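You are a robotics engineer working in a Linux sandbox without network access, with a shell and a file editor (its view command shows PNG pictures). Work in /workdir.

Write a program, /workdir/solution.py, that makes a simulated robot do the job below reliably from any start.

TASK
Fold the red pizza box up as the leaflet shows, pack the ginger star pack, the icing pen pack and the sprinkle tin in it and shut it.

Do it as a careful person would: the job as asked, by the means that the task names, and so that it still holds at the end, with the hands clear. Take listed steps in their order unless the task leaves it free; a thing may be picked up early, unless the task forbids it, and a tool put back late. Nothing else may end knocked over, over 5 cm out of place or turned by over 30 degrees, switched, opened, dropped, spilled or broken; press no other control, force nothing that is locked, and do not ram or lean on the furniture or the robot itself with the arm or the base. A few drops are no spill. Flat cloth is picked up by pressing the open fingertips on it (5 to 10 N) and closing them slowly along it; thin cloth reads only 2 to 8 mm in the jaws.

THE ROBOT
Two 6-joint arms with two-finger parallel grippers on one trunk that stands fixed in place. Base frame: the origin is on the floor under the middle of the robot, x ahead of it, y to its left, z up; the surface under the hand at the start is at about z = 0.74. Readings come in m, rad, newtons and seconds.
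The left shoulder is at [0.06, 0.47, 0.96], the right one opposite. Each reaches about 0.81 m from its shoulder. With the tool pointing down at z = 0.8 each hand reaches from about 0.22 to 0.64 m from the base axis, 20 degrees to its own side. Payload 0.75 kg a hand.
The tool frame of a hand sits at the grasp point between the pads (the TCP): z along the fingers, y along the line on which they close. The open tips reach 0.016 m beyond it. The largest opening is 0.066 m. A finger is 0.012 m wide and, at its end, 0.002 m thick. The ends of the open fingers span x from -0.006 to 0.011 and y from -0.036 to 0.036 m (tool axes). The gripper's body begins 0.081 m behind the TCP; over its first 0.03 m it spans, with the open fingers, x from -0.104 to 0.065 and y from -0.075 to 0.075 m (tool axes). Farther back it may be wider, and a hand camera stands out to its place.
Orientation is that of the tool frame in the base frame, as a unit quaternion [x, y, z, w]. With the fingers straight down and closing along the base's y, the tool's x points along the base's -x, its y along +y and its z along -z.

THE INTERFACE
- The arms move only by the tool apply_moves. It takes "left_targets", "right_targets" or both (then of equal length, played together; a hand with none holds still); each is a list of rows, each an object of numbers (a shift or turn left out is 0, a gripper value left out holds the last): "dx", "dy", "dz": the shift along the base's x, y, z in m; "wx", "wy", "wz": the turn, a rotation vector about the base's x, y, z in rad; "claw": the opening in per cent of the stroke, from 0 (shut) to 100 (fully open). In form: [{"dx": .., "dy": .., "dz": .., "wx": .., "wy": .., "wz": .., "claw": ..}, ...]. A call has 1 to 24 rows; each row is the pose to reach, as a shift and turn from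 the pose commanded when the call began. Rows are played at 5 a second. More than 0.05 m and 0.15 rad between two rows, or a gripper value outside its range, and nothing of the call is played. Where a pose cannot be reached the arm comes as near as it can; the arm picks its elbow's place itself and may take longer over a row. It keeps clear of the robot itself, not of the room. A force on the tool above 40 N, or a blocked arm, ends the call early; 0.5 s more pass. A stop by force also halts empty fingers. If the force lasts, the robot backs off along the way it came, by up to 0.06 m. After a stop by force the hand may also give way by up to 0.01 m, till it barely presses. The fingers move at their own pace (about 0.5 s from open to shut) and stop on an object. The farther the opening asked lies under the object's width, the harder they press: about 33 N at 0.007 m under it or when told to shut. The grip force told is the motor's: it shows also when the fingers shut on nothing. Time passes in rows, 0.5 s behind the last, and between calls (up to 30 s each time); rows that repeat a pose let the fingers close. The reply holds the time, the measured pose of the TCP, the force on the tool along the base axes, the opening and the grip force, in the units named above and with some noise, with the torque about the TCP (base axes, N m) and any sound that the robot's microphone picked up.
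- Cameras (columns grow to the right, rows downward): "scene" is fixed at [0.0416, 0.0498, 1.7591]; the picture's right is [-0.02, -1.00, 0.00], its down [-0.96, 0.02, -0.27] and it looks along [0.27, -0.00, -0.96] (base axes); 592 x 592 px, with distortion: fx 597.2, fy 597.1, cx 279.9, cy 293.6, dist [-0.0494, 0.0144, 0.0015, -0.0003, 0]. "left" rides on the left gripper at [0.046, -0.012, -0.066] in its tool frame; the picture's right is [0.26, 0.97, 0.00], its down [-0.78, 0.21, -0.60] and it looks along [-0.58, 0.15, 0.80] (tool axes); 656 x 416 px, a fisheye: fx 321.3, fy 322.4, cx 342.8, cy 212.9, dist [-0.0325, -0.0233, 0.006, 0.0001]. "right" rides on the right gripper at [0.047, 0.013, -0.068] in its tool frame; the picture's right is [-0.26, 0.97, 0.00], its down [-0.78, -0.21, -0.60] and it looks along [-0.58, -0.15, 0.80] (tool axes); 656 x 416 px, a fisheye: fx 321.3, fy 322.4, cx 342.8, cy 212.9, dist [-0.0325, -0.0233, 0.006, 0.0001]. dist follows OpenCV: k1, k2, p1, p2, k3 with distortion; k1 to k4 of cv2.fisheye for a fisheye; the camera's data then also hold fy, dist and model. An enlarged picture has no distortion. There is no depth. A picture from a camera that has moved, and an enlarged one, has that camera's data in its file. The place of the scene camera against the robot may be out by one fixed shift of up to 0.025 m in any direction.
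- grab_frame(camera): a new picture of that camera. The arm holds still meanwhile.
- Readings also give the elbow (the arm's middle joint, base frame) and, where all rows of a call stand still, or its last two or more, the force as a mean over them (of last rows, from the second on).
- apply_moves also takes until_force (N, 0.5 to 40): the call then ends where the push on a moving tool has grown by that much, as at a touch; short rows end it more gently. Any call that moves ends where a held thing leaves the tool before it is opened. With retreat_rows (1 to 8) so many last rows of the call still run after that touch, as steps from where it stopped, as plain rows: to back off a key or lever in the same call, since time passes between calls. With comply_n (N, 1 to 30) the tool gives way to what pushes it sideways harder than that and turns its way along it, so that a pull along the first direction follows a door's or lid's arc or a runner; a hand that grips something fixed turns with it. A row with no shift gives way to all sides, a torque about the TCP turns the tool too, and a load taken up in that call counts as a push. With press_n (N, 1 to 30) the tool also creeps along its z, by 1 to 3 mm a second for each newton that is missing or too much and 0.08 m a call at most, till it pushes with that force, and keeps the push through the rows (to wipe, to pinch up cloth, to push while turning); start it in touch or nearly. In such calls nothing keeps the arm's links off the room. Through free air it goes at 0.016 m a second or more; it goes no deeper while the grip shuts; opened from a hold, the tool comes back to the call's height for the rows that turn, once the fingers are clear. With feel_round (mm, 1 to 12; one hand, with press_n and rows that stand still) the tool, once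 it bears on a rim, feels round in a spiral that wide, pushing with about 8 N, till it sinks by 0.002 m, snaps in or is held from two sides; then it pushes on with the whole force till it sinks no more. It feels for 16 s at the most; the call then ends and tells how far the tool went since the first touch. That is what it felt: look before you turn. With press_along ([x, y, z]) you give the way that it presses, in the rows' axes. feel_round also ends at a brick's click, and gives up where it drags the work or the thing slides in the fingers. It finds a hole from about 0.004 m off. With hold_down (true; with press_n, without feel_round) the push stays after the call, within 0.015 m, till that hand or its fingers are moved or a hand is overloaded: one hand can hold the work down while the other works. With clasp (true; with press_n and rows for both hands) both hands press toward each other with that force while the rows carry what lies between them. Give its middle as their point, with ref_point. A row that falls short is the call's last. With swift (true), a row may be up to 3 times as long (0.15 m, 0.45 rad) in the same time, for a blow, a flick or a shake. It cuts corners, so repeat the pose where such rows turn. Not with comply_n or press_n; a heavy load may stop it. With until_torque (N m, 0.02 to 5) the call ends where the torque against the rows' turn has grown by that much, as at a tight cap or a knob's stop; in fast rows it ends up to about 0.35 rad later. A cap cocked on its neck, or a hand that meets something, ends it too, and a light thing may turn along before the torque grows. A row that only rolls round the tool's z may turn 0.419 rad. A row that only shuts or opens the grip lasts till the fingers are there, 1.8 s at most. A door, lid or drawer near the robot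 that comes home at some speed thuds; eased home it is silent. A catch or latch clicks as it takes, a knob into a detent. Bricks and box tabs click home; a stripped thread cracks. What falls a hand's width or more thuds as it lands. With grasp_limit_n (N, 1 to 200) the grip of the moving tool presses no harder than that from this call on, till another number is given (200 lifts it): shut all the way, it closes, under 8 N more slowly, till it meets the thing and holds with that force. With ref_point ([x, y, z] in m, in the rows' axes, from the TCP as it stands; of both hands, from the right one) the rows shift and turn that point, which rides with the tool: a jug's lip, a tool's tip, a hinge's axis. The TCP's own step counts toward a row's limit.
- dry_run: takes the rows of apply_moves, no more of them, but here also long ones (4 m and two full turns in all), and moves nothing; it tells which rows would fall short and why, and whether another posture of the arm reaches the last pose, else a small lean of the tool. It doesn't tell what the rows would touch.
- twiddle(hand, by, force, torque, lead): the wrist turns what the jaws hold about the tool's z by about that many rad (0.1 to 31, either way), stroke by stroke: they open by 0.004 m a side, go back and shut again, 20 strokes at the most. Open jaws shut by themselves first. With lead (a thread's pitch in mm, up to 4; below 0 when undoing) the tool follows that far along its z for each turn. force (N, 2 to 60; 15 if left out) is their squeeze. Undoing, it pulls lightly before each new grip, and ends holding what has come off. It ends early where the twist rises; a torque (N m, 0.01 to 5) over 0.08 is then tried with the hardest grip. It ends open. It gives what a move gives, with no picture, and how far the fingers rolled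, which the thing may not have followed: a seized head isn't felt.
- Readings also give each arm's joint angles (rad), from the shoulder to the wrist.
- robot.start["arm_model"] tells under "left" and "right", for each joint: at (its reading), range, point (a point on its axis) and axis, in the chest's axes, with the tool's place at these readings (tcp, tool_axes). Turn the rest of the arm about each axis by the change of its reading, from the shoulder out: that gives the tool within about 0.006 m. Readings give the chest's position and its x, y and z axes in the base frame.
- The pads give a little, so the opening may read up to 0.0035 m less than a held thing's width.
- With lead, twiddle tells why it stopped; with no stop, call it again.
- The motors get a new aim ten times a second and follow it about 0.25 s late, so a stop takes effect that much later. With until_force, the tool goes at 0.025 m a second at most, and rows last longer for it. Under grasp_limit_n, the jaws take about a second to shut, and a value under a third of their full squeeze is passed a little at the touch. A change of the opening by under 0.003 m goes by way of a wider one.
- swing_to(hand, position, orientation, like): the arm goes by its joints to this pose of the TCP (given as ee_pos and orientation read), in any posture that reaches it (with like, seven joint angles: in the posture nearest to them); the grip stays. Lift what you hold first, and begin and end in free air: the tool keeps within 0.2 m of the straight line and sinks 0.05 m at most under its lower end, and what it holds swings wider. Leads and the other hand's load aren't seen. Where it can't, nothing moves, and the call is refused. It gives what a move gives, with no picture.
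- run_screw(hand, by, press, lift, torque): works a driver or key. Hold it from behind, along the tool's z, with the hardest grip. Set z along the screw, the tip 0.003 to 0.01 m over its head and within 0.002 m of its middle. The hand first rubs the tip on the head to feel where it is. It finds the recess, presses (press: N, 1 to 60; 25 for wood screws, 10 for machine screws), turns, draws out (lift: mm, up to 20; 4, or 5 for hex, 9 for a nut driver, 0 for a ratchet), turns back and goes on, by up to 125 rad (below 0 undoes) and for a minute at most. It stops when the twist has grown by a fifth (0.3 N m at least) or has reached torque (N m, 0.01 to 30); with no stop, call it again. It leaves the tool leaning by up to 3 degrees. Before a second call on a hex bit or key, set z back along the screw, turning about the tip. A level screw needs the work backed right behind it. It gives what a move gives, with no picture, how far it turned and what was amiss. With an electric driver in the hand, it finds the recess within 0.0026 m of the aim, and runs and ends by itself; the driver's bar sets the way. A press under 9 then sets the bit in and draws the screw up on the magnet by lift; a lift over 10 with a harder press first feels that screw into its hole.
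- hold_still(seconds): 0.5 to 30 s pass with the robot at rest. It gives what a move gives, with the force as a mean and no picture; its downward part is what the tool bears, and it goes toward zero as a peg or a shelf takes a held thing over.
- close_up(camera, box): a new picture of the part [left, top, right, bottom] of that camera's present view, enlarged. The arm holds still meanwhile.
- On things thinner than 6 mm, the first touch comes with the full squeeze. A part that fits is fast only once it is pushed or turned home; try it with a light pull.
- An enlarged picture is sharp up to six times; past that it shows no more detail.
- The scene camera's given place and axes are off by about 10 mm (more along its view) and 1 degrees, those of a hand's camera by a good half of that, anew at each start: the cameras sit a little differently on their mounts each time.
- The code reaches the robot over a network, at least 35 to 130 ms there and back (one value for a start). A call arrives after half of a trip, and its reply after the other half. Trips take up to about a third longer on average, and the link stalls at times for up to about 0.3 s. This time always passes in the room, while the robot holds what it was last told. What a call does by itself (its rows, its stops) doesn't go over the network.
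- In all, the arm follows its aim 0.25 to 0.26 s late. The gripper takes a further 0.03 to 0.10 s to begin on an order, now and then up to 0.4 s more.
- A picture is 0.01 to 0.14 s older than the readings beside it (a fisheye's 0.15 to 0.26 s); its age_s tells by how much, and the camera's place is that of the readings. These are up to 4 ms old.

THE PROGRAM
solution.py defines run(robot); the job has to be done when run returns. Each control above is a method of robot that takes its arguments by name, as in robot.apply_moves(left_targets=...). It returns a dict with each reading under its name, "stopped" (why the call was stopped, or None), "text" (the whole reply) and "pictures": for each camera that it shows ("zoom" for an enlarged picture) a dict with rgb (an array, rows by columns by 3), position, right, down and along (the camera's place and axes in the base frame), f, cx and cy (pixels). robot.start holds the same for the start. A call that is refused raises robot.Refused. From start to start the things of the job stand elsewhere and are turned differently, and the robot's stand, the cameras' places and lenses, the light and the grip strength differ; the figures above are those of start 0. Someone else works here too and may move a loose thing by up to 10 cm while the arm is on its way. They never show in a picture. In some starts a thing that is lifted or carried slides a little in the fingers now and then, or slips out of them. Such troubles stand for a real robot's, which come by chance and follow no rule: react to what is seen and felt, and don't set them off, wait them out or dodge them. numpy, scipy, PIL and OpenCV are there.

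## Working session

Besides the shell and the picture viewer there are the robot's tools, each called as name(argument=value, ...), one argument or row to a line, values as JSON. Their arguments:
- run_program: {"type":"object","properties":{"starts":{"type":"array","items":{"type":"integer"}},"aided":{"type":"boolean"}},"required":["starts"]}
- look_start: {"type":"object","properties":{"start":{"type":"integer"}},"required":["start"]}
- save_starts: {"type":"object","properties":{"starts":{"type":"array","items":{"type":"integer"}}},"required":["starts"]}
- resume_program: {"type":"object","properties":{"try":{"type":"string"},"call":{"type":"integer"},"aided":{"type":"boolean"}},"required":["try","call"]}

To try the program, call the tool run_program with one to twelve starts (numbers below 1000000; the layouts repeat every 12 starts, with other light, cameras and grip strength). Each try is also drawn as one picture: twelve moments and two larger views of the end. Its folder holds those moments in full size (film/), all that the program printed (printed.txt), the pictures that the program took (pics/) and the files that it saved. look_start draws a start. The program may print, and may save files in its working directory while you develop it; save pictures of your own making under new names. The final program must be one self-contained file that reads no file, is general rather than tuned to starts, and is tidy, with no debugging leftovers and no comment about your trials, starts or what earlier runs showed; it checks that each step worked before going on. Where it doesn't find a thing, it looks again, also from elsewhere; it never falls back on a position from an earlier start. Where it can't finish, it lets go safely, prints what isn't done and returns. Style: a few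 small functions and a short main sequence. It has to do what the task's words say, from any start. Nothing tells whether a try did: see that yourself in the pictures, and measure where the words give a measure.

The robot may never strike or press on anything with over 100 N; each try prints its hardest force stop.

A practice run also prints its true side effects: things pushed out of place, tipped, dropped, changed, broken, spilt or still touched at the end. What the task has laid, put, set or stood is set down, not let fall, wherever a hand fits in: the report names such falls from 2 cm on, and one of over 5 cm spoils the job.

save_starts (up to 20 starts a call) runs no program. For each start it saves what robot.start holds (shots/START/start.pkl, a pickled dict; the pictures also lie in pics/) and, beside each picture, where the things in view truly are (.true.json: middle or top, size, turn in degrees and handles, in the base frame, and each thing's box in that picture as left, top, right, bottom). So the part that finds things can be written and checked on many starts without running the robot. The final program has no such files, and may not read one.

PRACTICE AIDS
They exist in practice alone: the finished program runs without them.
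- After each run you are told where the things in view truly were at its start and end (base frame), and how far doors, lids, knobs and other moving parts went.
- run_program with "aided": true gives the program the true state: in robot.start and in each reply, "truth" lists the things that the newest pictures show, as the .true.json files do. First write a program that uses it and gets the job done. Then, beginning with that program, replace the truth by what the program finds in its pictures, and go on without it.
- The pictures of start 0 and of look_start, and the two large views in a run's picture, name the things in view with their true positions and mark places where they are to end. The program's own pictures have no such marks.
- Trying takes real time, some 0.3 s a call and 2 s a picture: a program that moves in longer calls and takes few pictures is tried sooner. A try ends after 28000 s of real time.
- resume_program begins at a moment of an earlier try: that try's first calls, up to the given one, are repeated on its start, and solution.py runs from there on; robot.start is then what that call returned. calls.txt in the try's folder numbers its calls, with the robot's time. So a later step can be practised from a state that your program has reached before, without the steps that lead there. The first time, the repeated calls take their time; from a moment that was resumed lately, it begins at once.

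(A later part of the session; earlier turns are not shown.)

```bash
cd /workdir; cat parts/g_pair.py parts/h_place.py
```

```text
# ---------------------------------------------------------------- folding with two hands

ABOVE_WALLS = TABLE + 0.085
FINGER = np.array([mm(x, y, -h) for h in range(0, 60, 3) for x in (-4.8 - 0.35 * h, 4.8 + 0.21 * h)
                   for y in (0.09 * h, 1.5 + 0.41 * h)])


def swept(aims):
    return np.vstack([aim.hull(LATTICE) for aim in aims])


def hold_down(arm, points, avoid):
    """Press the box down at one of the points, keeping clear of the points to avoid."""
    options = ((arm, [Aim(point, tool, 0)]) for point in points for tool in arm.stances(point, (0, 15, 30, 45)))
    aim, = choose(options, avoid)[1]
    aim = aim.shifted(EZ * 0.0048 * abs(aim.tool[2, 0]))
    arm.travel(aim.shifted(EZ * 0.008), ABOVE_WALLS, 0.002)
    pressed = replace(aim, push=-EZ * 15)
    arm.move(aim, pressed) and arm.move(replace(pressed, rows=3), press=15, hold_down=True)


def let_go(arm):
    arm.move(arm.aim.shifted(EZ * 0.01, push=EZ * 0, rows=2), arm.aim.shifted(EZ * 0.05, push=EZ * 0, rows=1))


def touch(box, name, angle, place, tool, finger=0, gap=0.0, force=0, **more):
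    """One fingertip, or both shut, against the outside of a side or an ear that is folded to this angle."""
    spin, shift = box.bent({name: angle}).frames()[name]
    flesh = np.vstack([FINGER * vec(1, f, 1) for f in (1, -1) if f != -finger]) @ tool.T @ spin
    depth = flesh[np.abs(place[0] + flesh[:, 0]) < 0.134, 2].max() + CARD / 2
    return Aim(shift + spin @ (place - EZ * depth), tool, gap, finger, force * spin[:, 2], **more)


def side_strokes(arm, box, name, target):
    """The ways to push a raised side over and down: the arm, the aims there and the aims back."""
    s, rest = name[1], box.angles[name]
    angles = np.linspace(rest - 14, target, 8)
    for y in (25, 0, -45):
        for tool in arm.stances(box.at(81 * s, y), (0, 15)):
            aims = [touch(box, name, angle, mm(126 * s, y, 0), tool, force=force, rows=3)
                    for angle, force in zip(angles, np.interp(angles, (rest, 130, 160), (0, 6, 11)))]
            yield arm, aims, [replace(aim, push=aim.push / 2, rows=2) for aim in aims[::-1]]


def ear_strokes(arm, box, name, target):
    """The ways to turn an ear in. The outer finger pushes it low down, so that the side stays up; then the
    inner finger takes over and squeezes it toward the side."""
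    _, s, e = name
    first = box.angles.get(name, 0) - 14
    box = box.bent({("side", s): max(box.angles["side", s], 84)})
    for lean in (15, 25, 35):
        for outer in (1, -1):
            tool = axes(box.way(0, -e * np.tan(np.radians(lean)), -1), box.way(outer * s, 0))
            aims = [touch(box, name, angle, mm(x * s, 125 * e, 0), tool, outer, 0.036, rows=2)
                    for angle, x in zip(np.linspace(first, 115, 10), np.linspace(95, 101, 10))]
            aims.append(replace(aims[-1], gap=0, rows=4))
            aims.append(touch(box, name, 85, mm(101 * s, 125 * e, 0), tool, outer, rows=3))
            for angle in np.linspace(85, target, 9):
                aim = touch(box, name, angle, mm(101 * s, 125 * e, 0), tool, -outer, rows=2)
                spare = np.interp(angle, (target - 40, target), (0.018, 0))
                aims.append(replace(aim, gap=min(0.083 + spare - (aim.point - box.at(0, 0)) @ box.way(s, 0), JAWS)))
            aims[12].rows = 6
            yield arm, aims, aims[-1:12:-1] + [aims[12].shifted(box.way(0, 0.008 * e))]


def stroke(box, strokes):
    """Make the most comfortable of the strokes while the other hand holds the box."""
    arm, there, back = choose(strokes)
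    holds = [box.at(0, y, 3) for y in ((60, 115, 170) if arm.side < 0 else (-60, -110, -200))]
    hold_down(arm.other, holds, np.vstack([box.rims(), swept(there[::2])]))
    if arm.travel(there[0], ABOVE_WALLS, 0.002):
        if arm.move(*there[1:], there[-1]) and there[-1].push.any():
            arm.insist(there[-1], 26)
        NOTE("swept")
        arm.move(*back)
    let_go(arm)
    let_go(arm.other)


def press_side(arms, box, name):
    stroke(box, side_strokes(arms[0], box, name, 150))


def turn_ear(arms, box, name):
    stroke(box, ear_strokes(arms[name[2] > 0], box, name, 164))


class Chain:
    """A row of panels that one hand moves while the other holds the floor. Points in the row's middle plane
    are complex numbers: outward from its first crease, and up."""

    def __init__(self, box, names, finger):
        panel = PANELS[names[0]]
        self.box, self.names, self.finger = box, names, finger
        self.lengths = vec(*(np.ptp(PANELS[name].corners[:, 1]) for name in names))
        self.origin = box.at(0, panel.pivot[1] * 1000, CARD * 500)
        self.out, self.angles = box.way(*np.cross(EZ, panel.axis)), vec(*(box.angles.get(name, 0) for name in names))

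    def face(self, angles, short=0.0):
        """The point on the outside of the last panel, this far short of its end."""
        ways = np.exp(1j * np.radians(np.cumsum(angles)))
        return ways @ self.lengths[:len(ways)] - ways[-1] * (short + 0.5j * CARD)

    def aim(self, point, lean, gap=JAWS, outer=False, **more):
        """The inner or the outer fingertip at this point, with the fingers pointing inward by the lean."""
        cos, sin = np.cos(np.radians(lean)), np.sin(np.radians(lean))
        tool = axes(-sin * self.out - cos * EZ, self.finger * (sin * EZ - cos * self.out))
        return Aim(self.origin + self.out * point.real + EZ * point.imag, tool, gap,
                   -self.finger if outer else self.finger, **more)

    def scoop(self, angles, lean=45):
        """The outer finger under the end of the row."""
        tip = self.face(angles) - 0.018 * np.exp(1j * np.radians(max(sum(angles), 85 - lean)))
        return self.aim(complex(tip.real, max(tip.imag, 0.005)), lean, outer=True)

    def raising(self, upright, folded):
        """The aims that scoop the row up to the first set of angles and push it on to the second."""
        start = self.scoop(self.angles)
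        angles = np.vstack([np.linspace(self.angles, upright, 22), np.linspace(upright, folded, 9)])
        before = self.aim(self.face(self.angles).real + 0.009 + 1j * (start.point - self.origin)[2], 30, outer=True)
        return [before, replace(start, rows=5)] + [self.scoop(a) for a in angles]

    def span(self, inner, outer, **more):
        """The inner and the outer fingertip at these points."""
        return self.aim(inner, -np.degrees(np.angle(outer - inner)), abs(outer - inner), **more)

    def hand_over(self, tip):
        """The inner fingertip takes the outer one's place, and that goes over the corner and behind the first panel."""
        behind = complex(0.002, 0.043)
        gap, lean = min(abs(behind - tip) + 0.012, JAWS), -np.degrees(np.angle(behind - tip))
        return [self.aim(tip, 45, 0, outer=True, rows=6), self.aim(tip, lean - 32, 0, rows=5),
                self.aim(tip, lean - 32, gap, rows=8), self.aim(tip, lean, gap, rows=6), self.span(tip, behind, rows=3)]

    def space(self, *poses):
        return np.vstack([self.box.bent(dict(zip(self.names, angles))).rims() for angles in poses])


FRONT, LID = ("front", "top", "inner"), ("back", "lid")
ROLL = [(55, 10), (62, 11), (70, 12), (78, 12), (85, 13), (92, 14), (92, 24), (92, 36), (90, 48), (90, 62), (90, 76), (90, 90)]


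def rolling(chain):
    """The aims that fold first the top and then the inner wall down, with the outer finger behind the front wall."""
    aims = []
    for top, inner in ROLL:
        tip = chain.face([91, top, inner], np.interp(inner, (14, 62), (0.02, 0.017)))
        push = EZ * (7 * np.cos(np.radians(91 + top + inner)) - 1) - chain.out * 2
        aims.append(chain.span(tip, complex(0.001, min(0.043, tip.imag)), squeeze=0.002, rows=3, push=push))
    return aims


def front_path(chain):
    """The aims that raise the front wall, get the outer finger behind it and roll the inner wall over the ears."""
    if chain.angles[1:].sum() > 70:
        angles = np.linspace(chain.angles[0] - 18, 91, 6)
        return [chain.aim(chain.face([angle], 0.01), 45, outer=True, rows=3) for angle in angles] + rolling(chain)
    hooked = np.maximum([91, 48, 10], chain.angles)
    aims = chain.raising(np.maximum([91, 7, 6], chain.angles), hooked) + chain.hand_over(chain.face(hooked, 0.02))
    return aims[:-14] + [replace(aim, push=-chain.out * 3 - EZ * 4) for aim in aims[-14:]] + rolling(chain)


def squeeze_home(arm, chain, aim):
    """Squeeze the two walls together, rocking the hand till the tabs have got past the floor.
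    Then slide the fingers down, which draws the tabs into their slots."""
    def rocking(squeeze, push):
        return [Aim(aim.tip(), turn(np.cross(EZ, chain.out), lean) @ aim.tool, aim.gap, 0, -EZ * push, squeeze, 4)
                for lean in (0, 12, -12, 0)]

    going = arm.move(replace(aim, squeeze=0.009, rows=4))
    NOTE("squeezed")
    for _ in range(3):
        if going and 0.0135 < arm.gap() < 0.026:
            going = arm.move(*rocking(0.009, 0))
            NOTE("rocked")
    for push in 14, 24:
        if going and arm.gap() < 0.0135 and not arm.clicks:
            going = arm.move(*rocking(0.005, push))
            NOTE("slid")


def roll_front(arms, box):
    """Roll the front wall over the ears. If it lies flat, the box is tilted so that a finger gets under it."""
    flat = Chain(box, FRONT, 1).face([box.angles.get(name, 0) for name in FRONT]).imag < 0.008
    chains = [Chain(box.bent(dict(zip(FRONT, (6, 3, 3)))) if flat else box, FRONT, finger) for finger in (1, -1)]
    arm, _, chain = choose((arms[1], front_path(chain)[::3], chain) for chain in chains)
    aims = front_path(chain)
    going = arm.travel(aims[0], ABOVE_WALLS + 0.04 * (not flat))
    if flat:
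        carry_box([arm.other], box, box.pose, lambda: arm.move(aims[1]))
    avoid = np.vstack([swept(aims[-30::3]), chain.space((90, 0, 0), (90, 45, 0), (90, 90, 0))])
    hold_down(arm.other, [box.at(0, y, 3) for y in (-20, -45)], avoid)
    for part in aims[1:-12], aims[-12:-9], aims[-9:-6], aims[-6:-3], aims[-3:]:
        going = going and arm.move(*part)
        NOTE("front")
    if going:
        squeeze_home(arm, chain, aims[-1])
    arm.move(Aim(arm.now().point, arm.aim.tool, min(max(arm.gap() + 0.006, 0.02), JAWS), push=arm.aim.push / 2, rows=3))
    NOTE("opened")
    let_go(arm)
    let_go(arm.other)


def seat_tabs(arms, box):
    """Press on the rolled wall's top, so that its tabs go into the slots."""
    tools = [axes(box.way(0, -lean, -1), box.way(s, 0)) for lean in (0, 0.3) for s in (1, -1)]
    arm, (aim,) = choose((arms[1], [Aim(box.at(0, 82, 56), tool, 0.05)]) for tool in tools)
    if arm.travel(aim.shifted(EZ * 0.012), ABOVE_WALLS, 0.002):
        arm.move(aim, replace(aim, push=-EZ * 22, rows=5), replace(aim, push=-EZ * 22, rows=30))
        NOTE("pressed")
    let_go(arm)


def lid_lift(box, finger):
    """The aims that raise the flat lid by its flap."""
    frames = [box.bent({"back": angle}).frames()["flap"] for angle in np.linspace(box.angles.get("back", 0), 44, 14)]
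    return [Aim(shift + spin @ mm(0, -327, 0), axes(spin[:, 1], finger * spin[:, 2]), CARD, squeeze=0.003)
            for spin, shift in frames]


def lid_push(chain):
    """The aims that bring the lid over, till one finger holds it ajar and the other backs the back wall."""
    ajar = np.maximum([91, 50], chain.angles)
    slide = [chain.aim(chain.face(ajar, short), 45, outer=True, push=-EZ * 2, rows=4) for short in (0.06, 0.121)]
    if chain.angles.sum() > 100:
        there = [chain.aim(chain.face(chain.angles, 0.06) + 0.02 + 0.02j, 45, outer=True)]
    else:
        there = chain.raising([92, chain.angles[1]], ajar)
    return there + slide + [replace(aim, push=-EZ * 4 - chain.out * 3) for aim in chain.hand_over(chain.face(ajar, 0.121))]


def lid_tuck(box, finger):
    """The aims that take the lid's front corner between the fingers, steer the flap in and press the lid shut."""
    chain, flap = Chain(box, LID + ("flap",), finger), box.angles["flap"]
    states = [(52, flap - 25, 0.04), (52, flap, 0.04), (55, 112, 0.04), (62, 112, 0.026), (68, 110, 0.026),
              (73, 107, 0.026), (81, 101, 0.026)]
    aims = [chain.aim(chain.face([90, lid, flap], 0.022), -45, gap, rows=3) for lid, flap, gap in states]
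    return aims + [chain.aim(chain.face([90, 81], 0.018), 0, 0.026, True, rows=9),
                   chain.aim(chain.face([90, 90], 0.018), 0, 0.026, True, push=-EZ * 8, rows=6)]


def hold_front(arms, box):
    """Hold the box by its front wall, clear of the lid's way. Returns the lid's chain and its aims."""
    chains = [Chain(box, LID, finger) for finger in (1, -1)]
    chain = choose((arms[0], lid_push(chain)[::2], chain) for chain in chains)[2]
    aims = lid_push(chain)
    hold_down(arms[1], [box.at(0, 83, 56)], np.vstack([swept(aims[-12::2]), chain.space((90, 30), (90, 45), (90, 55))]))
    return chain, aims


def lift_lid(arms, box):
    """Bend the lid up by its flap, so that it stays clear of the table."""
    hold_front(arms, box)
    arm, aims = choose((arms[0], lid_lift(box, finger)) for finger in (1, -1))
    if arm.travel(replace(aims[0], gap=0.03, squeeze=0), ABOVE_WALLS) and arm.move(replace(aims[0], rows=4), *aims):
        NOTE("lifted")
        arm.move(*aims[:5:-1])
    arm.move(replace(arm.aim, gap=0.03, squeeze=0, rows=3))
    let_go(arm)
    let_go(arm.other)


def close_lid(arms, box):
    """One hand brings the lid over, the other tucks its flap in and holds it shut while its creases settle."""
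    (arm, holder), (chain, aims) = arms, hold_front(arms, box)
    going = arm.travel(aims[0], TABLE + 0.07 + chain.face(chain.angles).imag, 0.003) and arm.move(*aims[1:])
    NOTE("ajar")
    holder.move(holder.aim.shifted(EZ * 0.004, push=EZ * 0, rows=2), holder.aim.shifted(box.way(0, 0.07, 0.03), push=EZ * 0))
    aims = choose(((holder, lid_tuck(box, finger)) for finger in (1, -1)), swept([arm.aim]))[1]
    if going and holder.travel(aims[0].shifted(box.way(0, 0.04, 0)), 0, 0.01):
        holder.settle(aims[0])
        holder.move(*aims[1:-2])
        NOTE("tucked")
        holder.move(*aims[-2:])
        NOTE("shut")
    arm.move(*(arm.aim.shifted(box.way(0, -back, up), push=EZ * 0) for back, up in ((0.02, 0.02), (0.08, 0.1))))
    holder.move(replace(holder.aim, rows=100 if going else 1))
    holder.move(holder.aim.shifted(EZ * 0.02, push=EZ * 0, rows=8))
    let_go(holder)


# ---------------------------------------------------------------- moving the box

def drag(arms, points, way, avoid):
    """Press the fingertips down at one of the points and slide what is under them."""
    arm, (start, end) = choose(((arm, [Aim(point, tool, 0), Aim(point + way, tool, 0)]) for point in points
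                                for arm in arms for tool in arm.stances(point, (0, 15, 30, 45))), avoid)
    if arm.travel(start.shifted(EZ * 0.008), ABOVE_WALLS, 0.004) and arm.move(start, replace(start, push=-EZ * 15)):
        arm.move(replace(end, push=unit(way) * 6 - EZ * 15, rows=int(np.linalg.norm(way) / 0.012) + 3), press=15)
    let_go(arm)


def drag_box(arms, box, goal):
    drag(arms, [box.at(0, y, 3) for y in (-40, 0, 40, -200, 160)], 1.08 * vec(*(goal - box.pose)[:2], 0), box.rims())


def carry_box(arms, box, goal, meanwhile=None):
    """Take the box by a raised side and slide it to the goal (x, y, yaw); tilt it there if something
    is to be done meanwhile."""
    def grips(s, y, lean, finger, steps):
        return [Aim(moved.at(81.5 * s, y, 34), axes(moved.way(0, lean, -1), moved.way(finger, 0)), CARD, squeeze=0.003)
                for moved in map(Box, np.linspace(box.pose, goal, steps))]

    ways = [(s, y, lean, finger) for lean in (0, 0.3, -0.3) for y in (0, -40, 40) for s in (1, -1) for finger in (1, -1)
            if box.angles.get(("side", s), 0) > 70]
    arm, _, way = choose((arm, grips(*way, 3), way) for way in ways for arm in arms)
    aims = grips(*way, int(np.abs((goal - box.pose) / vec(0.012, 0.012, 0.04)).max()) + 3)
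    if arm.travel(replace(aims[0], gap=0.06, squeeze=0), ABOVE_WALLS, 0.002) and arm.move(replace(aims[0], rows=5), *aims):
        if meanwhile:
            arm.move(aims[-1].shifted(EZ * 0.036, rows=5))
            meanwhile()
            arm.move(replace(aims[-1], rows=5))
    arm.move(replace(arm.aim, gap=0.05, squeeze=0, rows=4))
    let_go(arm)
```

```bash
cd /workdir; cat parts/i_things.py parts/j_bench.py parts/z_run.py src/dbg.py; cat tmp/load.py
```

```text
# ---------------------------------------------------------------- the things to pack

RAYS = np.stack([np.cos(np.radians(np.arange(0, 360, 10))), np.sin(np.radians(np.arange(0, 360, 10)))])


@dataclass
class Thing:
    """A pack or a round tin: its size, the colour of its sides (hues, least saturation), its row in the box (mm),
    and where it was seen last (x, y, yaw)."""
    name: str
    size: np.ndarray
    colour: tuple
    row: float
    pose: np.ndarray = None

    def round(self):
        return self.size[0] == self.size[1]

    def corners(self, pose, foot=TABLE):
        plan = RAYS.T if self.round() else CORNERS[::2, :2] * 2 - 1
        plan = plan * self.size[:2] / 2 @ rotation(EZ * pose[2])[:2, :2].T + pose[:2]
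        return np.vstack([np.c_[plan, np.full(len(plan), z)] for z in (foot, foot + self.size[2])])

    def blobs(self, view):
        hsv = cv2.cvtColor(cv2.GaussianBlur(view.rgb, (0, 0), 0.7), cv2.COLOR_RGB2HSV)
        low, high, saturation = self.colour
        mask = cv2.inRange(hsv, (low, saturation, 30), (high, 255, 255)) * (view.arm.mask > 0.99)
        mask = cv2.morphologyEx(mask, cv2.MORPH_CLOSE, np.ones((7, 7)))
        contours = cv2.findContours(mask, cv2.RETR_EXTERNAL, cv2.CHAIN_APPROX_NONE)[0]
        return [c[:, 0] for c in sorted(contours, key=cv2.contourArea)[:-6:-1] if cv2.contourArea(c) > 40]

    def match(self, view, blob, foot):
        """The pose whose outline reaches as far as the blob's in all directions, and the usual miss in metres."""
        camera, reach, seen = view.camera(), blob @ RAYS, (blob @ RAYS).max(0) + 0.7
        free = sample(cv2.erode(view.arm.mask, np.ones((5, 5)), borderValue=0), blob[reach.argmax(0)]) > 0.99
        grid = GROUND.reshape(-1, 3)[::3] + EZ * self.size[2] / 2
        middle = grid[np.linalg.norm(view.project(grid, camera) - blob.mean(0), axis=1).argmin()]
        if self.round():
            foot_ring = (view.project(self.corners(middle, foot), camera) @ RAYS).argmax(0) < RAYS.shape[1]
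            free &= foot_ring

        def misses(pose):
            lower, upper = np.split(view.project(self.corners(pose, foot), camera) @ RAYS, 2)
            least = lower if self.round() else upper
            return (np.clip(seen, least.max(0), np.maximum(lower, upper).max(0)) - seen)[free]

        if free.sum() < (12 if self.round() else 24):
            return middle, 1
        pose = min((vec(*middle[:2], yaw) for yaw in np.radians(np.arange(0, 180, 10))), key=lambda p: np.std(misses(p)))
        for noise in (8, 3, 1.5):
            pose = fit(misses, pose, pose, vec(0.02, 0.02, 0.2), noise)
        return pose, np.percentile(np.abs(misses(pose)), 70) * np.linalg.norm(middle - camera[0]) / view.focal[0]

    def spot(self, view, foot=TABLE):
        """Look for the thing in the view. True if it is there."""
        found = [self.match(view, blob, foot) for blob in self.blobs(view)]
        pose, miss = min(found, key=lambda f: f[1], default=(None, 1))
        if miss < 0.003:
            self.pose = pose
        return miss < 0.003


def things():
    return [Thing("ginger star pack", mm(115, 52, 26), (45, 90, 60), -53.5),
            Thing("icing pen pack", mm(110, 38, 20), (100, 122, 110), 2),
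            Thing("sprinkle tin", mm(46, 46, 26), (13, 28, 175), 48)]


def looks(arm, target, distance):
    """The aims from which the camera sees the target, from all round."""
    outs = [(slant, turn(EZ, heading) @ EX) for headings in ((180, 0), (90, 270)) for slant in (0.45, 0.8, 1.2) for heading in headings]
    aims = [arm.gaze(target + distance * unit(slant * out + EZ), target, np.cross(out, EZ)) for slant, out in outs]
    return [aim for aim in aims if arm.comfort(aim) > 0.3]


def find(arm, box, thing):
    """Look for the thing till it is seen from near by where it was expected."""
    places, misses = cycle([(0.45, 0.28), box.pose[:2], (0.62, 0.25), (0.3, 0.35), (0.5, 0.05), (0.5, 0.5)]), 0
    for _ in range(18):
        near = thing.pose is not None and misses < 2
        target = vec(*(thing.pose[:2] if near else next(places)), TABLE + 0.015)
        aims = looks(arm, target, 0.2 if near else 0.32)
        if aims:
            arm.travel(aims[misses % len(aims) if near else 0], ABOVE_WALLS, 0.01)
        misses = 0 if thing.spot(arm.look(), box.ground(target)) else misses + 1
        NOTE(("saw", misses, *(thing.pose if misses == 0 else [])))
        if near and not misses and np.linalg.norm(thing.pose[:2] - target[:2]) < 0.03:
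            return
    raise Failed(f"the {thing.name} was not found")


def grips(arm, box, thing):
    """The ways to take the thing across its width and to set it in its row: the arm and the two aims."""
    width, height = thing.size[1], thing.size[2] - 0.014
    take = vec(*thing.pose[:2], box.ground(thing.pose) + height)
    put = box.at(0, thing.row, 1000 * (CARD + height))
    yaws = np.arange(8) * np.pi / 4 if thing.round() else thing.pose[2] + vec(0, np.pi)
    if thing.round() and box.ground(thing.pose) > TABLE:
        yaws = box.pose[2] + vec(0.5, -0.5) * np.pi
    for lean, first, last in product((0, 0.25, -0.25, 0.5, -0.5), yaws, vec(0, np.pi) + box.pose[2] + thing.round() * np.pi / 2):
        tool = axes(vec(lean, 0, -1), EY)
        yield arm, [Aim(take, rotation(EZ * first) @ tool, width, squeeze=0.006),
                    Aim(put, rotation(EZ * last) @ tool, width, squeeze=0.006)]


def transfer(arm, box, thing, take, put):
    """Pick the thing up, carry it low over the wall and set it down on the box's floor."""
    def loose(aim, room):
        return replace(aim, gap=min(aim.gap + room, JAWS), squeeze=0, rows=4)

    room = 0.008 if box.ground(thing.pose) > TABLE else 0.02
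    if arm.travel(loose(take, room).shifted(EZ * 0.025), ABOVE_WALLS, 0.002) and arm.settle(loose(take, room), 0.002):
        arm.move(replace(take, rows=5))
        NOTE("gripped")
    if arm.grip() > 6 and abs(arm.gap() - take.gap) < 0.006:
        for _ in range(3):
            arm.aim = replace(arm.aim, gap=take.gap, squeeze=take.squeeze)
            if arm.travel(put.shifted(EZ * 0.032), ABOVE_WALLS):
                break
        NOTE("carried")
        if arm.grip() > 6:
            arm.move(put.shifted(EZ * 0.004, rows=6), replace(put, push=-EZ * 4, rows=4))
            thing.pose = vec(*put.point[:2], box.pose[2])
            NOTE("set")
    arm.move(loose(replace(arm.aim, gap=take.gap, push=EZ * 0), 0.005))
    let_go(arm)


def pull_in(arm, box, thing):
    """Slide a thing that is too far out to be taken toward the shoulder."""
    top = vec(*thing.pose[:2], TABLE + thing.size[2])
    way = 0.07 * unit((arm.shoulder - top) * vec(1, 1, 0))
    drag([arm], [top], way, box.rims())
    thing.pose = thing.pose + way


# ---------------------------------------------------------------- the job

SIDES, WINGS = [("side", -1), ("side", 1)], [("wing", 1), ("wing", -1)]
EARS = [("ear", s, e) for e in (-1, 1) for s in (1, -1)]
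SIDE_STATIONS, PRESS_STATION = [vec(0.39, -0.14, 0), vec(0.412, -0.14, 0)], vec(0.405, -0.125, 0)
FRONT_STATION, LID_STATION = vec(0.395, -0.04, 0), vec(0.395, 0.06, 0)


class Bench:
    """The two arms, right and left, and the box as it was seen last."""

    def __init__(self, robot):
        self.arms = right, left = Arm(robot, "right"), Arm(robot, "left")
        right.other, left.other, self.box = left, right, None

    def prepare(self):
        """Find the flat box and calibrate both arms on it."""
        right, left = self.arms
        left.park()
        self.box, views = survey(right)
        calibrate(right, self.box, views, 0.006)
        right.park()
        calibrate(left, self.box, survey(left)[1], 1e-5)
        self.watch()

    def angle(self, *names):
        return sum(self.box.angles.get(name, 0) for name in names)

    def watch(self, *loose):
        """Look at the box with both hands' cameras, from other places too if need be. The loose creases may be at any angle."""
        found = []
        for shift in (0, 0, 0), (-50, 0, 50), (40, 0, 30):
            for arm in sorted(self.arms, key=lambda arm: np.linalg.norm(arm.aim.point - self.box.at(0, 0))):
                aim = outlook(arm, self.box, shift)
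                if not (arm.watching and np.linalg.norm(arm.aim.point - aim.point) < 0.035) and arm.comfort(aim) > 0:
                    arm.travel(aim, np.max(self.box.rims()[:, 2] + 0.03, initial=ABOVE_WALLS), 0.05)
                arm.watching = True
            views = [arm.look() for arm in self.arms]
            for off in [(0, 0, 0)] if not found else product((-0.05, 0.05), (-0.06, 0.06), (-0.15, 0.15)):
                found.append(fit_box(views, search_box(views, Box(self.box.pose + off, self.box.angles), loose)))
            box, share = max(found, key=lambda f: f[1])
            SEEN(self, views, loose, box, share)
            if share > 0.62:
                break
        if share < 0.4:
            raise Failed("the box is not to be seen where and as it should be")
        self.box = box

    def bring(self, station, slack=0.025):
        """Move the box to where the hands work best, unless it is near there. While flat it is not turned."""
        for _ in range(4):
            walled, yaw = max(map(self.angle, SIDES)) > 70, self.box.pose[2]
            goal = station + (0 if walled else vec(max(-0.1 * np.sin(yaw), 0), 0, yaw))
            if abs(yaw - goal[2]) < 0.12 and np.linalg.norm((self.box.pose - goal)[:2]) < slack:
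                return
            (carry_box if walled else drag_box)(self.arms, self.box, goal)
            self.box.pose = goal
            self.watch()

    def fold(self, name, stroke, station, wanted, least, tries):
        """Repeat a stroke till the crease stays at the wanted angle."""
        for _ in range(tries):
            if self.angle(name) >= wanted:
                break
            self.bring(station)
            stroke(self.arms, self.box, name)
            self.watch(name)
        if self.angle(name) < least:
            raise Failed(f"the {name if isinstance(name, str) else name[0]} stays at {self.angle(name):.0f} degrees")


def fold_sides(bench):
    for name, station in zip(SIDES, SIDE_STATIONS):
        bench.box.angles.update({("ear", name[1], e): 0 for e in (1, -1)})
        bench.fold(name, raise_flap, station, 76, 60, 14)
    for name in SIDES:
        bench.fold(name, press_side, PRESS_STATION, 84.5, 78, 3)


def fold_ears(bench):
    for name in EARS:
        bench.fold(name, turn_ear, FRONT_STATION, 80, 72, 4)


def fold_front(bench):
    """Roll the front wall till it stays upright, and press it till its tabs have clicked."""
    for _ in range(6):
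        bench.bring(FRONT_STATION, 0.015)
        roll_front(bench.arms, bench.box)
        bench.watch(*FRONT)
        if bench.angle("front") > 80:
            seat_tabs(bench.arms, bench.box)
            bench.watch(*FRONT)
        if bench.angle("front") > 80:
            bench.box.angles.update(top=88, inner=92)
            if any(arm.clicks for arm in bench.arms):
                return
    if bench.angle("front") <= 80:
        raise Failed("the front wall does not lock")


def fold_lid_flaps(bench):
    for name in WINGS:
        bench.fold(name, raise_flap, LID_STATION, 82, 76, 14)
    bench.fold("flap", raise_flap, LID_STATION, 68, 58, 14)


def pack(bench, thing):
    """Move the thing till it is seen lying in its row."""
    arm = bench.arms[1]
    for attempt in range(8):
        find(arm, bench.box, thing)
        x, y = bench.box.plan(thing.corners(thing.pose)).T
        NOTE(("lies", *np.round([x.min(), x.max(), y.min(), y.max()])))
        if np.abs(x).max() < 74 and np.abs(y - thing.row).max() < 500 * thing.size[1] + 4 + attempt / 2:
            return
        options = list(grips(arm, bench.box, thing))
        if any(arm.comfort(*aims) > 0.15 for _, aims in options):
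            transfer(arm, bench.box, thing, *choose(options, bench.box.rims())[1])
        else:
            pull_in(arm, bench.box, thing)
    raise Failed(f"the {thing.name} does not lie in the box")


def pack_things(bench):
    for thing in things():
        bench.watch()
        bench.bring(LID_STATION, 0.012)
        pack(bench, thing)


def shut_lid(bench):
    bench.watch()
    for _ in range(5):
        bench.bring(LID_STATION)
        (lift_lid if bench.angle(*LID) < 7 else close_lid)(bench.arms, bench.box)
        bench.watch(*LID)
        if bench.angle("back") > 84 and bench.angle(*LID) > 176:
            return
    raise Failed("the lid does not stay shut")


def run(robot):
    bench = Bench(robot)
    steps = [(Bench.prepare, "finding the box"), (fold_sides, "the sides"), (fold_ears, "the ears"),
             (fold_front, "the front wall"), (fold_lid_flaps, "the lid's wings and flap"),
             (pack_things, "packing"), (shut_lid, "shutting the lid")]
    try:
        while steps:
            steps[0][0](bench)
            steps.pop(0)
        print("The box is folded, packed and shut.")
    except Failed as reason:
        print(f"Stopped, because {reason}. Not done: {', '.join(name for _, name in steps)}.")
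    for arm in bench.arms:
        arm.move(replace(arm.aim, gap=min(arm.gap() + 0.01, JAWS), squeeze=0, push=EZ * 0, rows=3))
        arm.park(TABLE + 0.2)

import pickle,time,os,traceback
np.set_printoptions(precision=4,suppress=True,linewidth=200)
LOG=open('log.txt','w'); T0=time.time()
def log(*a,**k): print(*a,file=LOG,flush=True,**k)
SHORT={'left side':('side',1),'right side':('side',-1),'left front ear':('ear',1,1),'right front ear':('ear',-1,1),'left back ear':('ear',1,-1),'right back ear':('ear',-1,-1),'front wall':'front','wall top':'top','inner wall':'inner','back wall':'back','lid':'lid','lid flap':'flap','left lid wing':('wing',1),'right lid wing':('wing',-1)}
def nm(k): return k if isinstance(k,str) else k[0]+''.join('+-'[v<0] for v in k[1:])
def fmt(ang,m=.7): return ' '.join(f'{nm(k)}={v:.0f}' for k,v in ang.items() if abs(v)>=m)
def draw(view,box,reach=3):
    e=Edges(view,box,reach); im=view.rgb.copy(); fr=box.frames()
    for n,p in PANELS.items():
        for q in view.project(p.rim@fr[n][0].T+fr[n][1]): cv2.circle(im,tuple(int(round(a)) for a in np.clip(q,-9,999)),0,(0,0,255),-1)
    for q in e.found: cv2.circle(im,tuple(int(round(a)) for a in q),1,(0,255,0),-1)
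    return im[...,::-1]
class Spy:
    """Passes calls on, keeps the truth (when aided) and logs stops and sounds."""
    def __init__(s,robot):
        global G; G=s
        s.robot,s.start,s.Refused=robot,robot.start,robot.Refused; s.T={}; s.angles={}; s.raw=None; s.map=None; s.t=0; s.said={}; s.last='right'; s.pics=0; s.records=[]; s.bench=None; s.take(robot.start)
    def take(s,r):
        T={t['name'].replace('red pizza box ',''):t for t in r.get('truth') or []}; s.T.update(T); s.t=r.get('time_s',s.t)
        s.angles.update({SHORT[n]:t['now'] for n,t in T.items() if n in SHORT})
        if 'red pizza box' in T:
            b=T['red pizza box']; yaw=(np.radians(b['yaw']+180)+np.pi)%(2*np.pi)-np.pi
            if 'front wall' in T and 'back wall' in T:
                v=np.array(T['front wall']['pivot'])-T['back wall']['pivot']; yaw=(yaw+2*np.arctan2(-v[0],v[1]))/3
            s.raw=vec(*b['centre'][:2],yaw)
        if r.get('stopped') and 'left the tool' not in r['stopped']: log(' <STOP',r['stopped'][11:75]+'>',end='')
        for k in r:
            if 'reach' in k: log(' <REACH',k[:5],str(r[k])[:70]+'>',end='')
        if r.get('heard'): log(' <HEARD',str(r['heard'])+'>',end='')
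        return r
    def __getattr__(s,name):
        def call(**k):
            if name=='apply_moves': s.last='left' if 'left_targets' in k else 'right'
            s.pics+=name=='grab_frame'
            try: return s.take(getattr(s.robot,name)(**k))
            except s.Refused as e: log(' <REFUSED',str(e)[:90]+'>',end=''); raise
        return call
    def mapped(s,p):
        a,b=s.map; dy=a[2]-b[2]; return np.r_[a[:2]+rotation(EZ*dy)[:2,:2]@(p[:2]-b[:2]),p[2]+dy]
    def true(s): return Box(s.mapped(s.raw),dict(s.angles)) if s.map is not None else None
    def changed(s,keep=()):
        c={k:v for k,v in s.angles.items() if abs(v-s.said.get(k,0))>2.5 or k in keep}; s.said.update(c); return fmt(c,0)
def NOTE(tag,flap=None):
    if flap: return log(' %s%.0f w%.0f G%.0f,'%(tag[0] if isinstance(tag,str) else 'o',G.angles.get(flap.name,0),flap.arm.gap()*1e3,flap.arm.grip()),end='')
    if isinstance(tag,tuple):
        if tag[0]=='slip' or tag[0]=='c' and tag[1]>=.8: return
        return log(' [%s]'%' '.join('%.3g'%v if isinstance(v,float) else str(v) for v in tag),end='')
    arm=G.bench.arms[G.last=='left']; b=G.true() or G.bench.box; n=arm.now(); R=rotation(EZ*b.pose[2])*1e3
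    log('\n     %s %s | %s %s e%s w%.0f G%.0f F%s'%(tag,G.changed(),arm.name[0],((n.point-b.at(0,0))@R).round().astype(int),((n.point-arm.aim.tip())@R).round().astype(int),arm.gap()*1e3,arm.grip(),np.round(arm.reading[arm.name+'_ft_force']).astype(int)),end='')
    if tag in('gripped','carried','set'): log(' ',true_thing(G.thing),end='')
def true_thing(th):
    t=G.T.get(th.name)
    if not t or G.map is None: return ''
    return 'true %s z%.0f yaw%.0f tilt%s'%(Box(G.raw).plan(vec(*t['centre'])).round(),(t['centre'][2]-TABLE)*1e3,(t['yaw']-np.degrees(G.raw[2])+90)%180-90,t.get('tilt'))
def record(views,**k):
    G.records.append(dict(views=[(v.arm.name,v.q,v.number) for v in views],true=G.true() and (G.true().pose,G.true().angles),T={n:G.T.get(n) for n in('ginger star pack','icing pen pack','sprinkle tin')},raw=G.raw,**k))
    pickle.dump(dict(records=G.records,map=G.map,start=dict(G.start,pictures={c:{**p,'rgb':None} for c,p in G.start['pictures'].items()}),arms={a.name:(a.error,a.mask.astype(bool)) for a in G.bench.arms}),open('records.pkl','wb'))
def SEEN(bench,views,loose,box,share):
    if G.map is None and G.raw is not None: G.map=(bench.box.pose.copy(),G.raw.copy()); [log((a.error*1e3).round().astype(int)) for a in bench.arms]
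    t=G.true(); record(views,before=(bench.box.pose,dict(bench.box.angles)),loose=loose,box=(box.pose,dict(box.angles)),share=share)
    log(' => #%d t%.0f q%.2f %.0f %.0f %.0f'%(len(G.records)-1,G.t,share,*box.pose[:2]*1e3,np.degrees(box.pose[2])),fmt({k:box.angles[k] for k in loose},0),end='')
    if t:
        d=(box.pose-t.pose)*vec(1e3,1e3,57.3); log(' | T',G.changed(loose),'| err',d.round().astype(int) if np.abs(d/vec(2,2,1)).max()>1 else '',fmt({k:box.angles.get(k,0)-v for k,v in t.angles.items()},3.5),end='')
    log()
_look=Arm.look
def _l(self): v=_look(self); v.number=G.pics; return v
Arm.look=_l
_spot=Thing.spot
def _s(self,view,foot=TABLE):
    ok=_spot(self,view,foot)
    if 'G' in globals() and G.bench:
        G.thing=self; record([view],thing=self.name,foot=foot,pose=self.pose,ok=ok); t=G.T.get(self.name); log(' #%d'%(len(G.records)-1),end='')
        if ok and t and G.map is not None: d=self.pose-G.mapped(vec(*t['centre'][:2],np.radians(t['yaw']))); log(' err(%.0f %.0f %.0f)'%(*d[:2]*1e3,0 if self.round() else (np.degrees(d[2])+90)%180-90),end='')
    return ok
Thing.spot=_s
def announce(name):
    f=globals()[name]
    def w(*a,**k):
        log(('\n' if name in('transfer','pull_in','pack') else '')+name,*[nm(x) for x in a[1:] if isinstance(x,(str,tuple))],end='')
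        if name=='pack': log('',a[1].name,end='')
        try: return f(*a,**k)
        except Exception as e: log('\nEXC',repr(e) if isinstance(e,Failed) else traceback.format_exc()[-700:]); raise
    globals()[name]=w
for n in 'raise_flap press_side turn_ear roll_front seat_tabs lift_lid close_lid drag_box carry_box transfer pull_in pack'.split(): announce(n)
_init=Bench.__init__
def _i(self,robot): _init(self,robot); G.bench=self
Bench.__init__=_i
def spied(main):
    def run(robot):
        log('began',time.strftime('%H:%M:%S'))
        try: main(Spy(robot))
        except Exception: log(traceback.format_exc()[-900:])
        log('\nEND t%.0f real%.0f'%(G.t,time.time()-T0),fmt(G.angles),*[true_thing(t) for t in things()])
    return run
import pickle,glob,sys
exec(''.join(open(f).read() for f in sorted(glob.glob('/workdir/parts/[a-z]_*.py')))+open('/workdir/src/dbg.py').read().replace("open('log.txt','w')","sys.stdout").split('_look=Arm.look')[0])
def NOTE(*a): pass
def SEEN(*a): pass
class Mock:
    def __init__(s,n=10): s.start=pickle.load(open(f'/workdir/shots/{n}/start.pkl','rb')) if not isinstance(n,dict) else n
def restore(path,n=10,name='right'):
    d=pickle.load(open(path,'rb')); m=Mock(n); arm=Arm(m,name); arm.error=d['error']; arm.mask=d['mask']
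    return arm,[View(dict(m.start['pictures'][name],rgb=v['rgb']),arm,v['q']) for v in d['views']],d
class Run:
    """records of a run folder"""
    def __init__(s,folder):
        s.folder=glob.glob(f'/workdir/runs/{folder}')[0]; s.d=d=pickle.load(open(s.folder+'/records.pkl','rb')); s.records=d['records']; m=Mock(d['start']); s.arms={n:Arm(m,n) for n in('right','left')}
        for n,a in s.arms.items(): a.error,a.mask=d['arms'][n][0],d['arms'][n][1].astype(np.float32)
        s.files=sorted((f for f in glob.glob(s.folder+'/pics/*.png') if '/000_' not in f),key=lambda f:int(os.path.basename(f).split('_')[0]))
    def views(s,i): return [View(dict(s.d['start']['pictures'][n],rgb=cv2.imread(s.files[k-1])[...,::-1].copy()),s.arms[n],q) for n,q,k in s.records[i]['views']]
    def show(s,*ids,out='/workdir/tmp/m.png',plain=False):
        ims=[v.rgb[...,::-1] if plain or 'box' not in s.records[i] else draw(v,Box(*s.records[i]['box'])) for i in ids for v in s.views(i)]
        ims+=[ims[0]*0]*(len(ims)%2); cv2.imwrite(out,np.vstack([np.hstack(ims[i:i+2]) for i in range(0,len(ims),2)]))
```

```bash
cd /workdir; for s in 27 28; do echo "== $s"; sed -n '/^pack ginger/,$p' runs/048_start$s/log.txt | cut -c1-330; done
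```

```text
== 27
pack ginger star pack #41 err(0 -1 -1) [saw 0 0.559 0.26 0.55] #42 err(1 -2 -1) [saw 0 0.559 0.26 0.563] [lies 101 226 145 250] [c 0.6]
transfer
     gripped  | l [165 196   9] e[ 0  2 -3] w46 G0 F[ 6 -2  0]  true [109. 161.] z13 yaw36 tilt0 #43 [saw 1] #44 err(1 -0 -1) [saw 0 0.504 0.226 0.623] #45 err(1 -1 -1) [saw 0 0.504 0.225 0.632] [lies 46 170 108 217] [c 0.6]
transfer
     gripped  | l [108 159  11] e[-1 -1 -1] w51 G14 F[-4  2  0]  true [108. 161.] z13 yaw35 tilt0 <REFUSED row 1 steps farther than a row can; nothing moved>
     carried ear--=80 side+=91 ear+-=77 | l [  4 -58  53] e[2 0 6] w52 G20 F[-6  9 -1]  true [  4. -56.] z60 yaw1 tilt5
     set  | l [  8 -50  10] e[ 6  7 -5] w51 G21 F[-5  6  8]  true [  9. -49.] z17 yaw2 tilt3 #46 err(0 -1 -0) [saw 0 0.404 0.0169 0.0281] [lies -52 64 -72 -18] [c 0.6]
transfer
     gripped  | l [  9 -49  14] e[ 0  1 -1] w51 G14 F[-1  2  3]  true [  8. -48.] z16 yaw2 tilt0
     carried  | l [  1 -58  45] e[-2  2 -2] w51 G13 F[ 5 -6 -3]  true [ -0. -57.] z47 yaw1 tilt1
     set  | l [  4 -58  15] e[1 1 0] w51 G14 F[0 0 4]  true [  3. -57.] z16 yaw1 tilt0 #47 err(1 -1 -0) [saw 0 0.399 0.00939 0.0121] [lies -57 59 -79 -26] => #48 t1932 q0.87 395 65 0  | T  | err [ 1 -3  0] top=-4 ear--=8 ear++=4 ear+-=9 flap=4

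pack icing pen pack #49 err(1 -1 -0) [saw 0 0.421 0.312 2.66] #50 err(2 -1 -0) [saw 0 0.422 0.312 2.67] [lies -31 84 205 289]
transfer
     gripped  | l [ 25 243   5] e[-2 -1 -1] w37 G18 F[-2  0  2]  true [ 25. 244.] z10 yaw-27 tilt0
     carried  | l [ 4 -3 43] e[ 3 -2  2] w37 G18 F[ 2 -3 -3]  true [ 4. -2.] z49 yaw-0 tilt1
     set  | l [-2  1  7] e[-3  2 -2] w37 G18 F[ 2 -1  3]  true [-1.  2.] z13 yaw-0 tilt0 #51 err(1 -2 -1) [saw 0 0.395 0.0678 -0.0187] [lies -56 55 -17 23] => #52 t1977 q0.89 395 63 0  | T ear--=77 | err [ 1 -2  0] top=-4 ear--=4 ear++=4 ear+-=5 flap=4

pack sprinkle tin #53 [saw 1] #54 err(0 0 0) [saw 0 0.298 0.269 0.653] #55 err(3 -1 0) [saw 0 0.301 0.268 0.177] [lies -117 -71 182 228]
transfer
     gripped  | l [-96 203  11] e[-1  1 -1] w45 G14 F[-2  1  4]  true [-98. 204.] z13 yaw-10 tilt0
     carried  | l [ 0 45 47] e[-1 -1  0] w44 G14 F[ 6 -5 -4]  true [ 0. 45.] z49 yaw81 tilt0
     set  | l [-1 48 14] e[-1  2 -1] w44 G14 F[1 0 4]  true [-1. 48.] z16 yaw80 tilt1 #56 err(8 -1 0) [saw 0 0.402 0.113 2.33] [lies -17 29 27 73] => #57 t2037 q0.89 395 64 0  | T  | err [ 1 -2  0] top=-5 ear--=4 ear++=4 ear+-=4 flap=4
lift_lid [c 0.2]
     lifted lid=29 | r [  -2 -230  171] e[ 1 -1  1] w2 G23 F[-6 -9 -2] => #58 t2102 q0.90 396 64 -0 back=-3 lid=12 | T back=-0 lid=6 | err [ 1 -2  0] ear-+=-4 top=-4 ear++=4 ear+-=4 lid=5
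close_lid
     ajar lid=18 | r [ -3 -73  58] e[-4  1 -5] w51 G0 F[-1 -1 -4]
     tucked  | l [ 0 64 69] e[0 0 2] w26 G0 F[ 1 -1  3]
     shut  | l [-1 72 56] e[-3  3  0] w26 G0 F[-2  0 12] => #59 t2216 q0.78 396 65 0 back=-11 lid=36 | T back=-0 lid=18 | err [ 1 -3  0] ear-+=-4 top=-4 back=-11 ear++=4 ear+-=4 lid=18
close_lid
     ajar  | r [ -9 -76  59] e[-5  3 -4] w52 G0 F[-1 -3 -2]
     tucked  | l [ 1 59 67] e[1 0 0] w26 G0 F[ 1 -1  2]
     shut  | l [-1 65 56] e[-2  1  0] w26 G1 F[ 0 -3 16] => #60 t2329 q0.86 399 70 2 back=-7 lid=29 | T back=-0 lid=20 | err [ 1 -2  0] ear-+=-4 top=-5 back=-7 ear++=4 lid=9
close_lid
     ajar  | r [ -7 -72  58] e[-7  1 -5] w52 G0 F[-1 -2 -2]
     tucked  | l [-1 64 68] e[-1  0  1] w26 G0 F[ 2 -2  2]
     shut  | l [-2 71 56] e[-4  2  0] w26 G0 F[ 0 -2 16] => #61 t2441 q0.79 399 71 2 back=-7 lid=30 | T back=-0 lid=20 | err [ 1 -3  0] ear-+=-4 top=-5 back=-7 ear++=4 lid=9
close_lid
     ajar  | r [ -5 -73  59] e[-5  2 -4] w51 G0 F[ 2  1 -2]
     tucked  | l [ 0 62 69] e[0 0 2] w26 G0 F[ 1 -2  2]
     shut  | l [ 0 70 56] e[-2  3  0] w26 G1 F[-1 -1 16] => #62 t2554 q0.74 399 72 2 back=-12 lid=39 | T back=-0 lid=20 | err [ 1 -3  0] ear-+=-5 top=-5 back=-12 ear++=4 lid=19

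END t2575 real2174 ear-+=90 side-=89 front=90 top=89 inner=90 ear--=78 ear++=90 side+=89 ear+-=77 wing-=82 lid=20 flap=84 wing+=89 true [  2. -61.] z16 yaw0 tilt0 true [-2.  3.] z13 yaw0 tilt0 true [-1. 47.] z16 yaw80 tilt0
== 28
pack ginger star pack #38 err(-4 -1 2) [saw 0 0.552 0.313 2.61] #39 err(-1 -2 -0) [saw 0 0.555 0.312 2.56] [lies 99 224 200 306] [c 0.5]
transfer
     gripped  | l [158 253  10] e[-2  2 -2] w50 G20 F[-4  1  2]  true [161. 252.] z13 yaw-33 tilt0
     carried  | l [  0 -55  47] e[0 1 0] w50 G20 F[-3  7 -1]  true [  2. -53.] z50 yaw1 tilt1
     set ear--=87 | l [ -1 -55  13] e[-2  1 -2] w50 G20 F[-3  6  4]  true [  1. -53.] z16 yaw1 tilt0 #40 err(2 -2 0) [saw 0 0.396 0.00696 0.0171] [lies -56 59 -79 -25] => #41 t1651 q0.89 394 59 -0  | T  | err [ 0 -2  0] ear--=4

pack icing pen pack #42 err(-1 -1 0) [saw 0 0.376 0.374 1.66] #43 err(1 -2 2) [saw 0 0.378 0.373 1.69] [lies -41 10 256 370]
transfer
     gripped  | l [-18 311   4] e[-2  0 -2] w37 G25 F[ 3 -1  1]  true [-17. 313.] z10 yaw-84 tilt0
     carried  | l [-1  0 41] e[-1  0  0] w37 G25 F[-4  4  0]  true [-1.  1.] z47 yaw-2 tilt0
     set  | l [-1  1  7] e[-1  1 -2] w37 G25 F[-1  1  4]  true [-1.  3.] z13 yaw-2 tilt0 #44 err(2 -2 -0) [saw 0 0.394 0.0624 -0.0229] [lies -54 56 -17 23] => #45 t1699 q0.90 394 56 -0  | T ear+-=86 | err [ 0 -2  0] 

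pack sprinkle tin #46 [saw 1] #47 err(-1 -1 0) [saw 0 0.342 0.217 0.677] #48 err(1 -1 0) [saw 0 0.344 0.217 0.5] [lies -73 -27 138 184]
transfer
     gripped  | l [-50 158  12] e[1 0 0] w45 G20 F[-3  4  3]  true [-52. 160.] z13 yaw20 tilt0
     carried  | l [ 0 45 48] e[ 1 -1  1] w45 G20 F[ 0  0 -3]  true [ 1. 44.] z49 yaw-69 tilt0
     set  | l [ 2 45 24] e[ 3 -1  9] w45 G20 F[-1  2 16]  true [ 2. 42.] z25 yaw-67 tilt32 #49 err(5 -3 0) [saw 0 0.399 0.0979 3.03] [lies -17 29 19 65]
transfer
     gripped  | l [ 5 41 13] e[ 0  2 -2] w44 G19 F[ 5 -4  0]  true [ 5. 43.] z25 yaw-67 tilt32
     carried  | l [ 0 47 48] e[1 1 1] w44 G19 F[-5  5  2]  true [-0. 49.] z61 yaw-67 tilt32
     set  | l [-3 46 12] e[-2  0 -3] w44 G19 F[ 0 -2  4]  true [-3. 48.] z25 yaw-67 tilt29 #50 err(7 -3 0) [saw 0 0.399 0.101 0.396] [lies -18 28 21 67] => #51 t1783 q0.90 394 56 -0  | T  | err [ 0 -3  0] 
lift_lid
     lifted lid=13 | r [   0 -237  174] e[ 0 -2  0] w2 G33 F[-6 -7 -1] => #52 t1833 q0.91 394 57 0 back=2 lid=2 | T back=5 lid=-2 | err [ 0 -2  0] lid=4
lift_lid
     lifted lid=12 | r [   2 -231  177] e[ 0 -1 -1] w2 G33 F[-5 -8 -2] => #53 t1887 q0.90 394 57 0 back=1 lid=4 | T back=6 lid=-2 | err [ 0 -3  0] back=-4 lid=6
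lift_lid
     lifted lid=12 | r [  -3 -225  183] e[-1  1  1] w2 G32 F[-8 -8 -1] => #54 t1939 q0.92 394 57 1 back=7 lid=-2 | T back=7 lid=-2 | err [ 0 -2  0] 
lift_lid
     lifted lid=9 | r [  -2 -238  172] e[-1  1  1] w2 G33 F[-6 -6 -2] => #55 t1988 q0.91 394 59 1 back=4 lid=4 | T back=8 lid=-2 | err  ear-+=-4 back=-4 lid=6
close_lid
     ajar flap=41 | r [ -5 -70  60] e[-6  3 -4] w51 G0 F[-2 -2 -2]
     tucked  | l [ 0 64 68] e[0 0 1] w26 G0 F[ 1 -2  3]
     shut  | l [-3 73 54] e[-3  3 -2] w26 G1 F[-2 -1 12] => #56 t2091 q0.87 394 58 1 back=5 lid=-3 | T back=6 lid=-3 flap=52 | err [ 0 -3  0] ear-+=-4 flap=13

END t2112 real1945 inner=91 side-=89 ear--=85 top=88 ear-+=90 front=90 back=6 ear++=90 wing-=82 lid=-3 flap=52 wing+=92 ear+-=86 side+=89 true [  1. -57.] z16 yaw0 tilt0 true [-1.  3.] z13 yaw0 tilt0 true [-3. 45.] z16 yaw-69 tilt0
```

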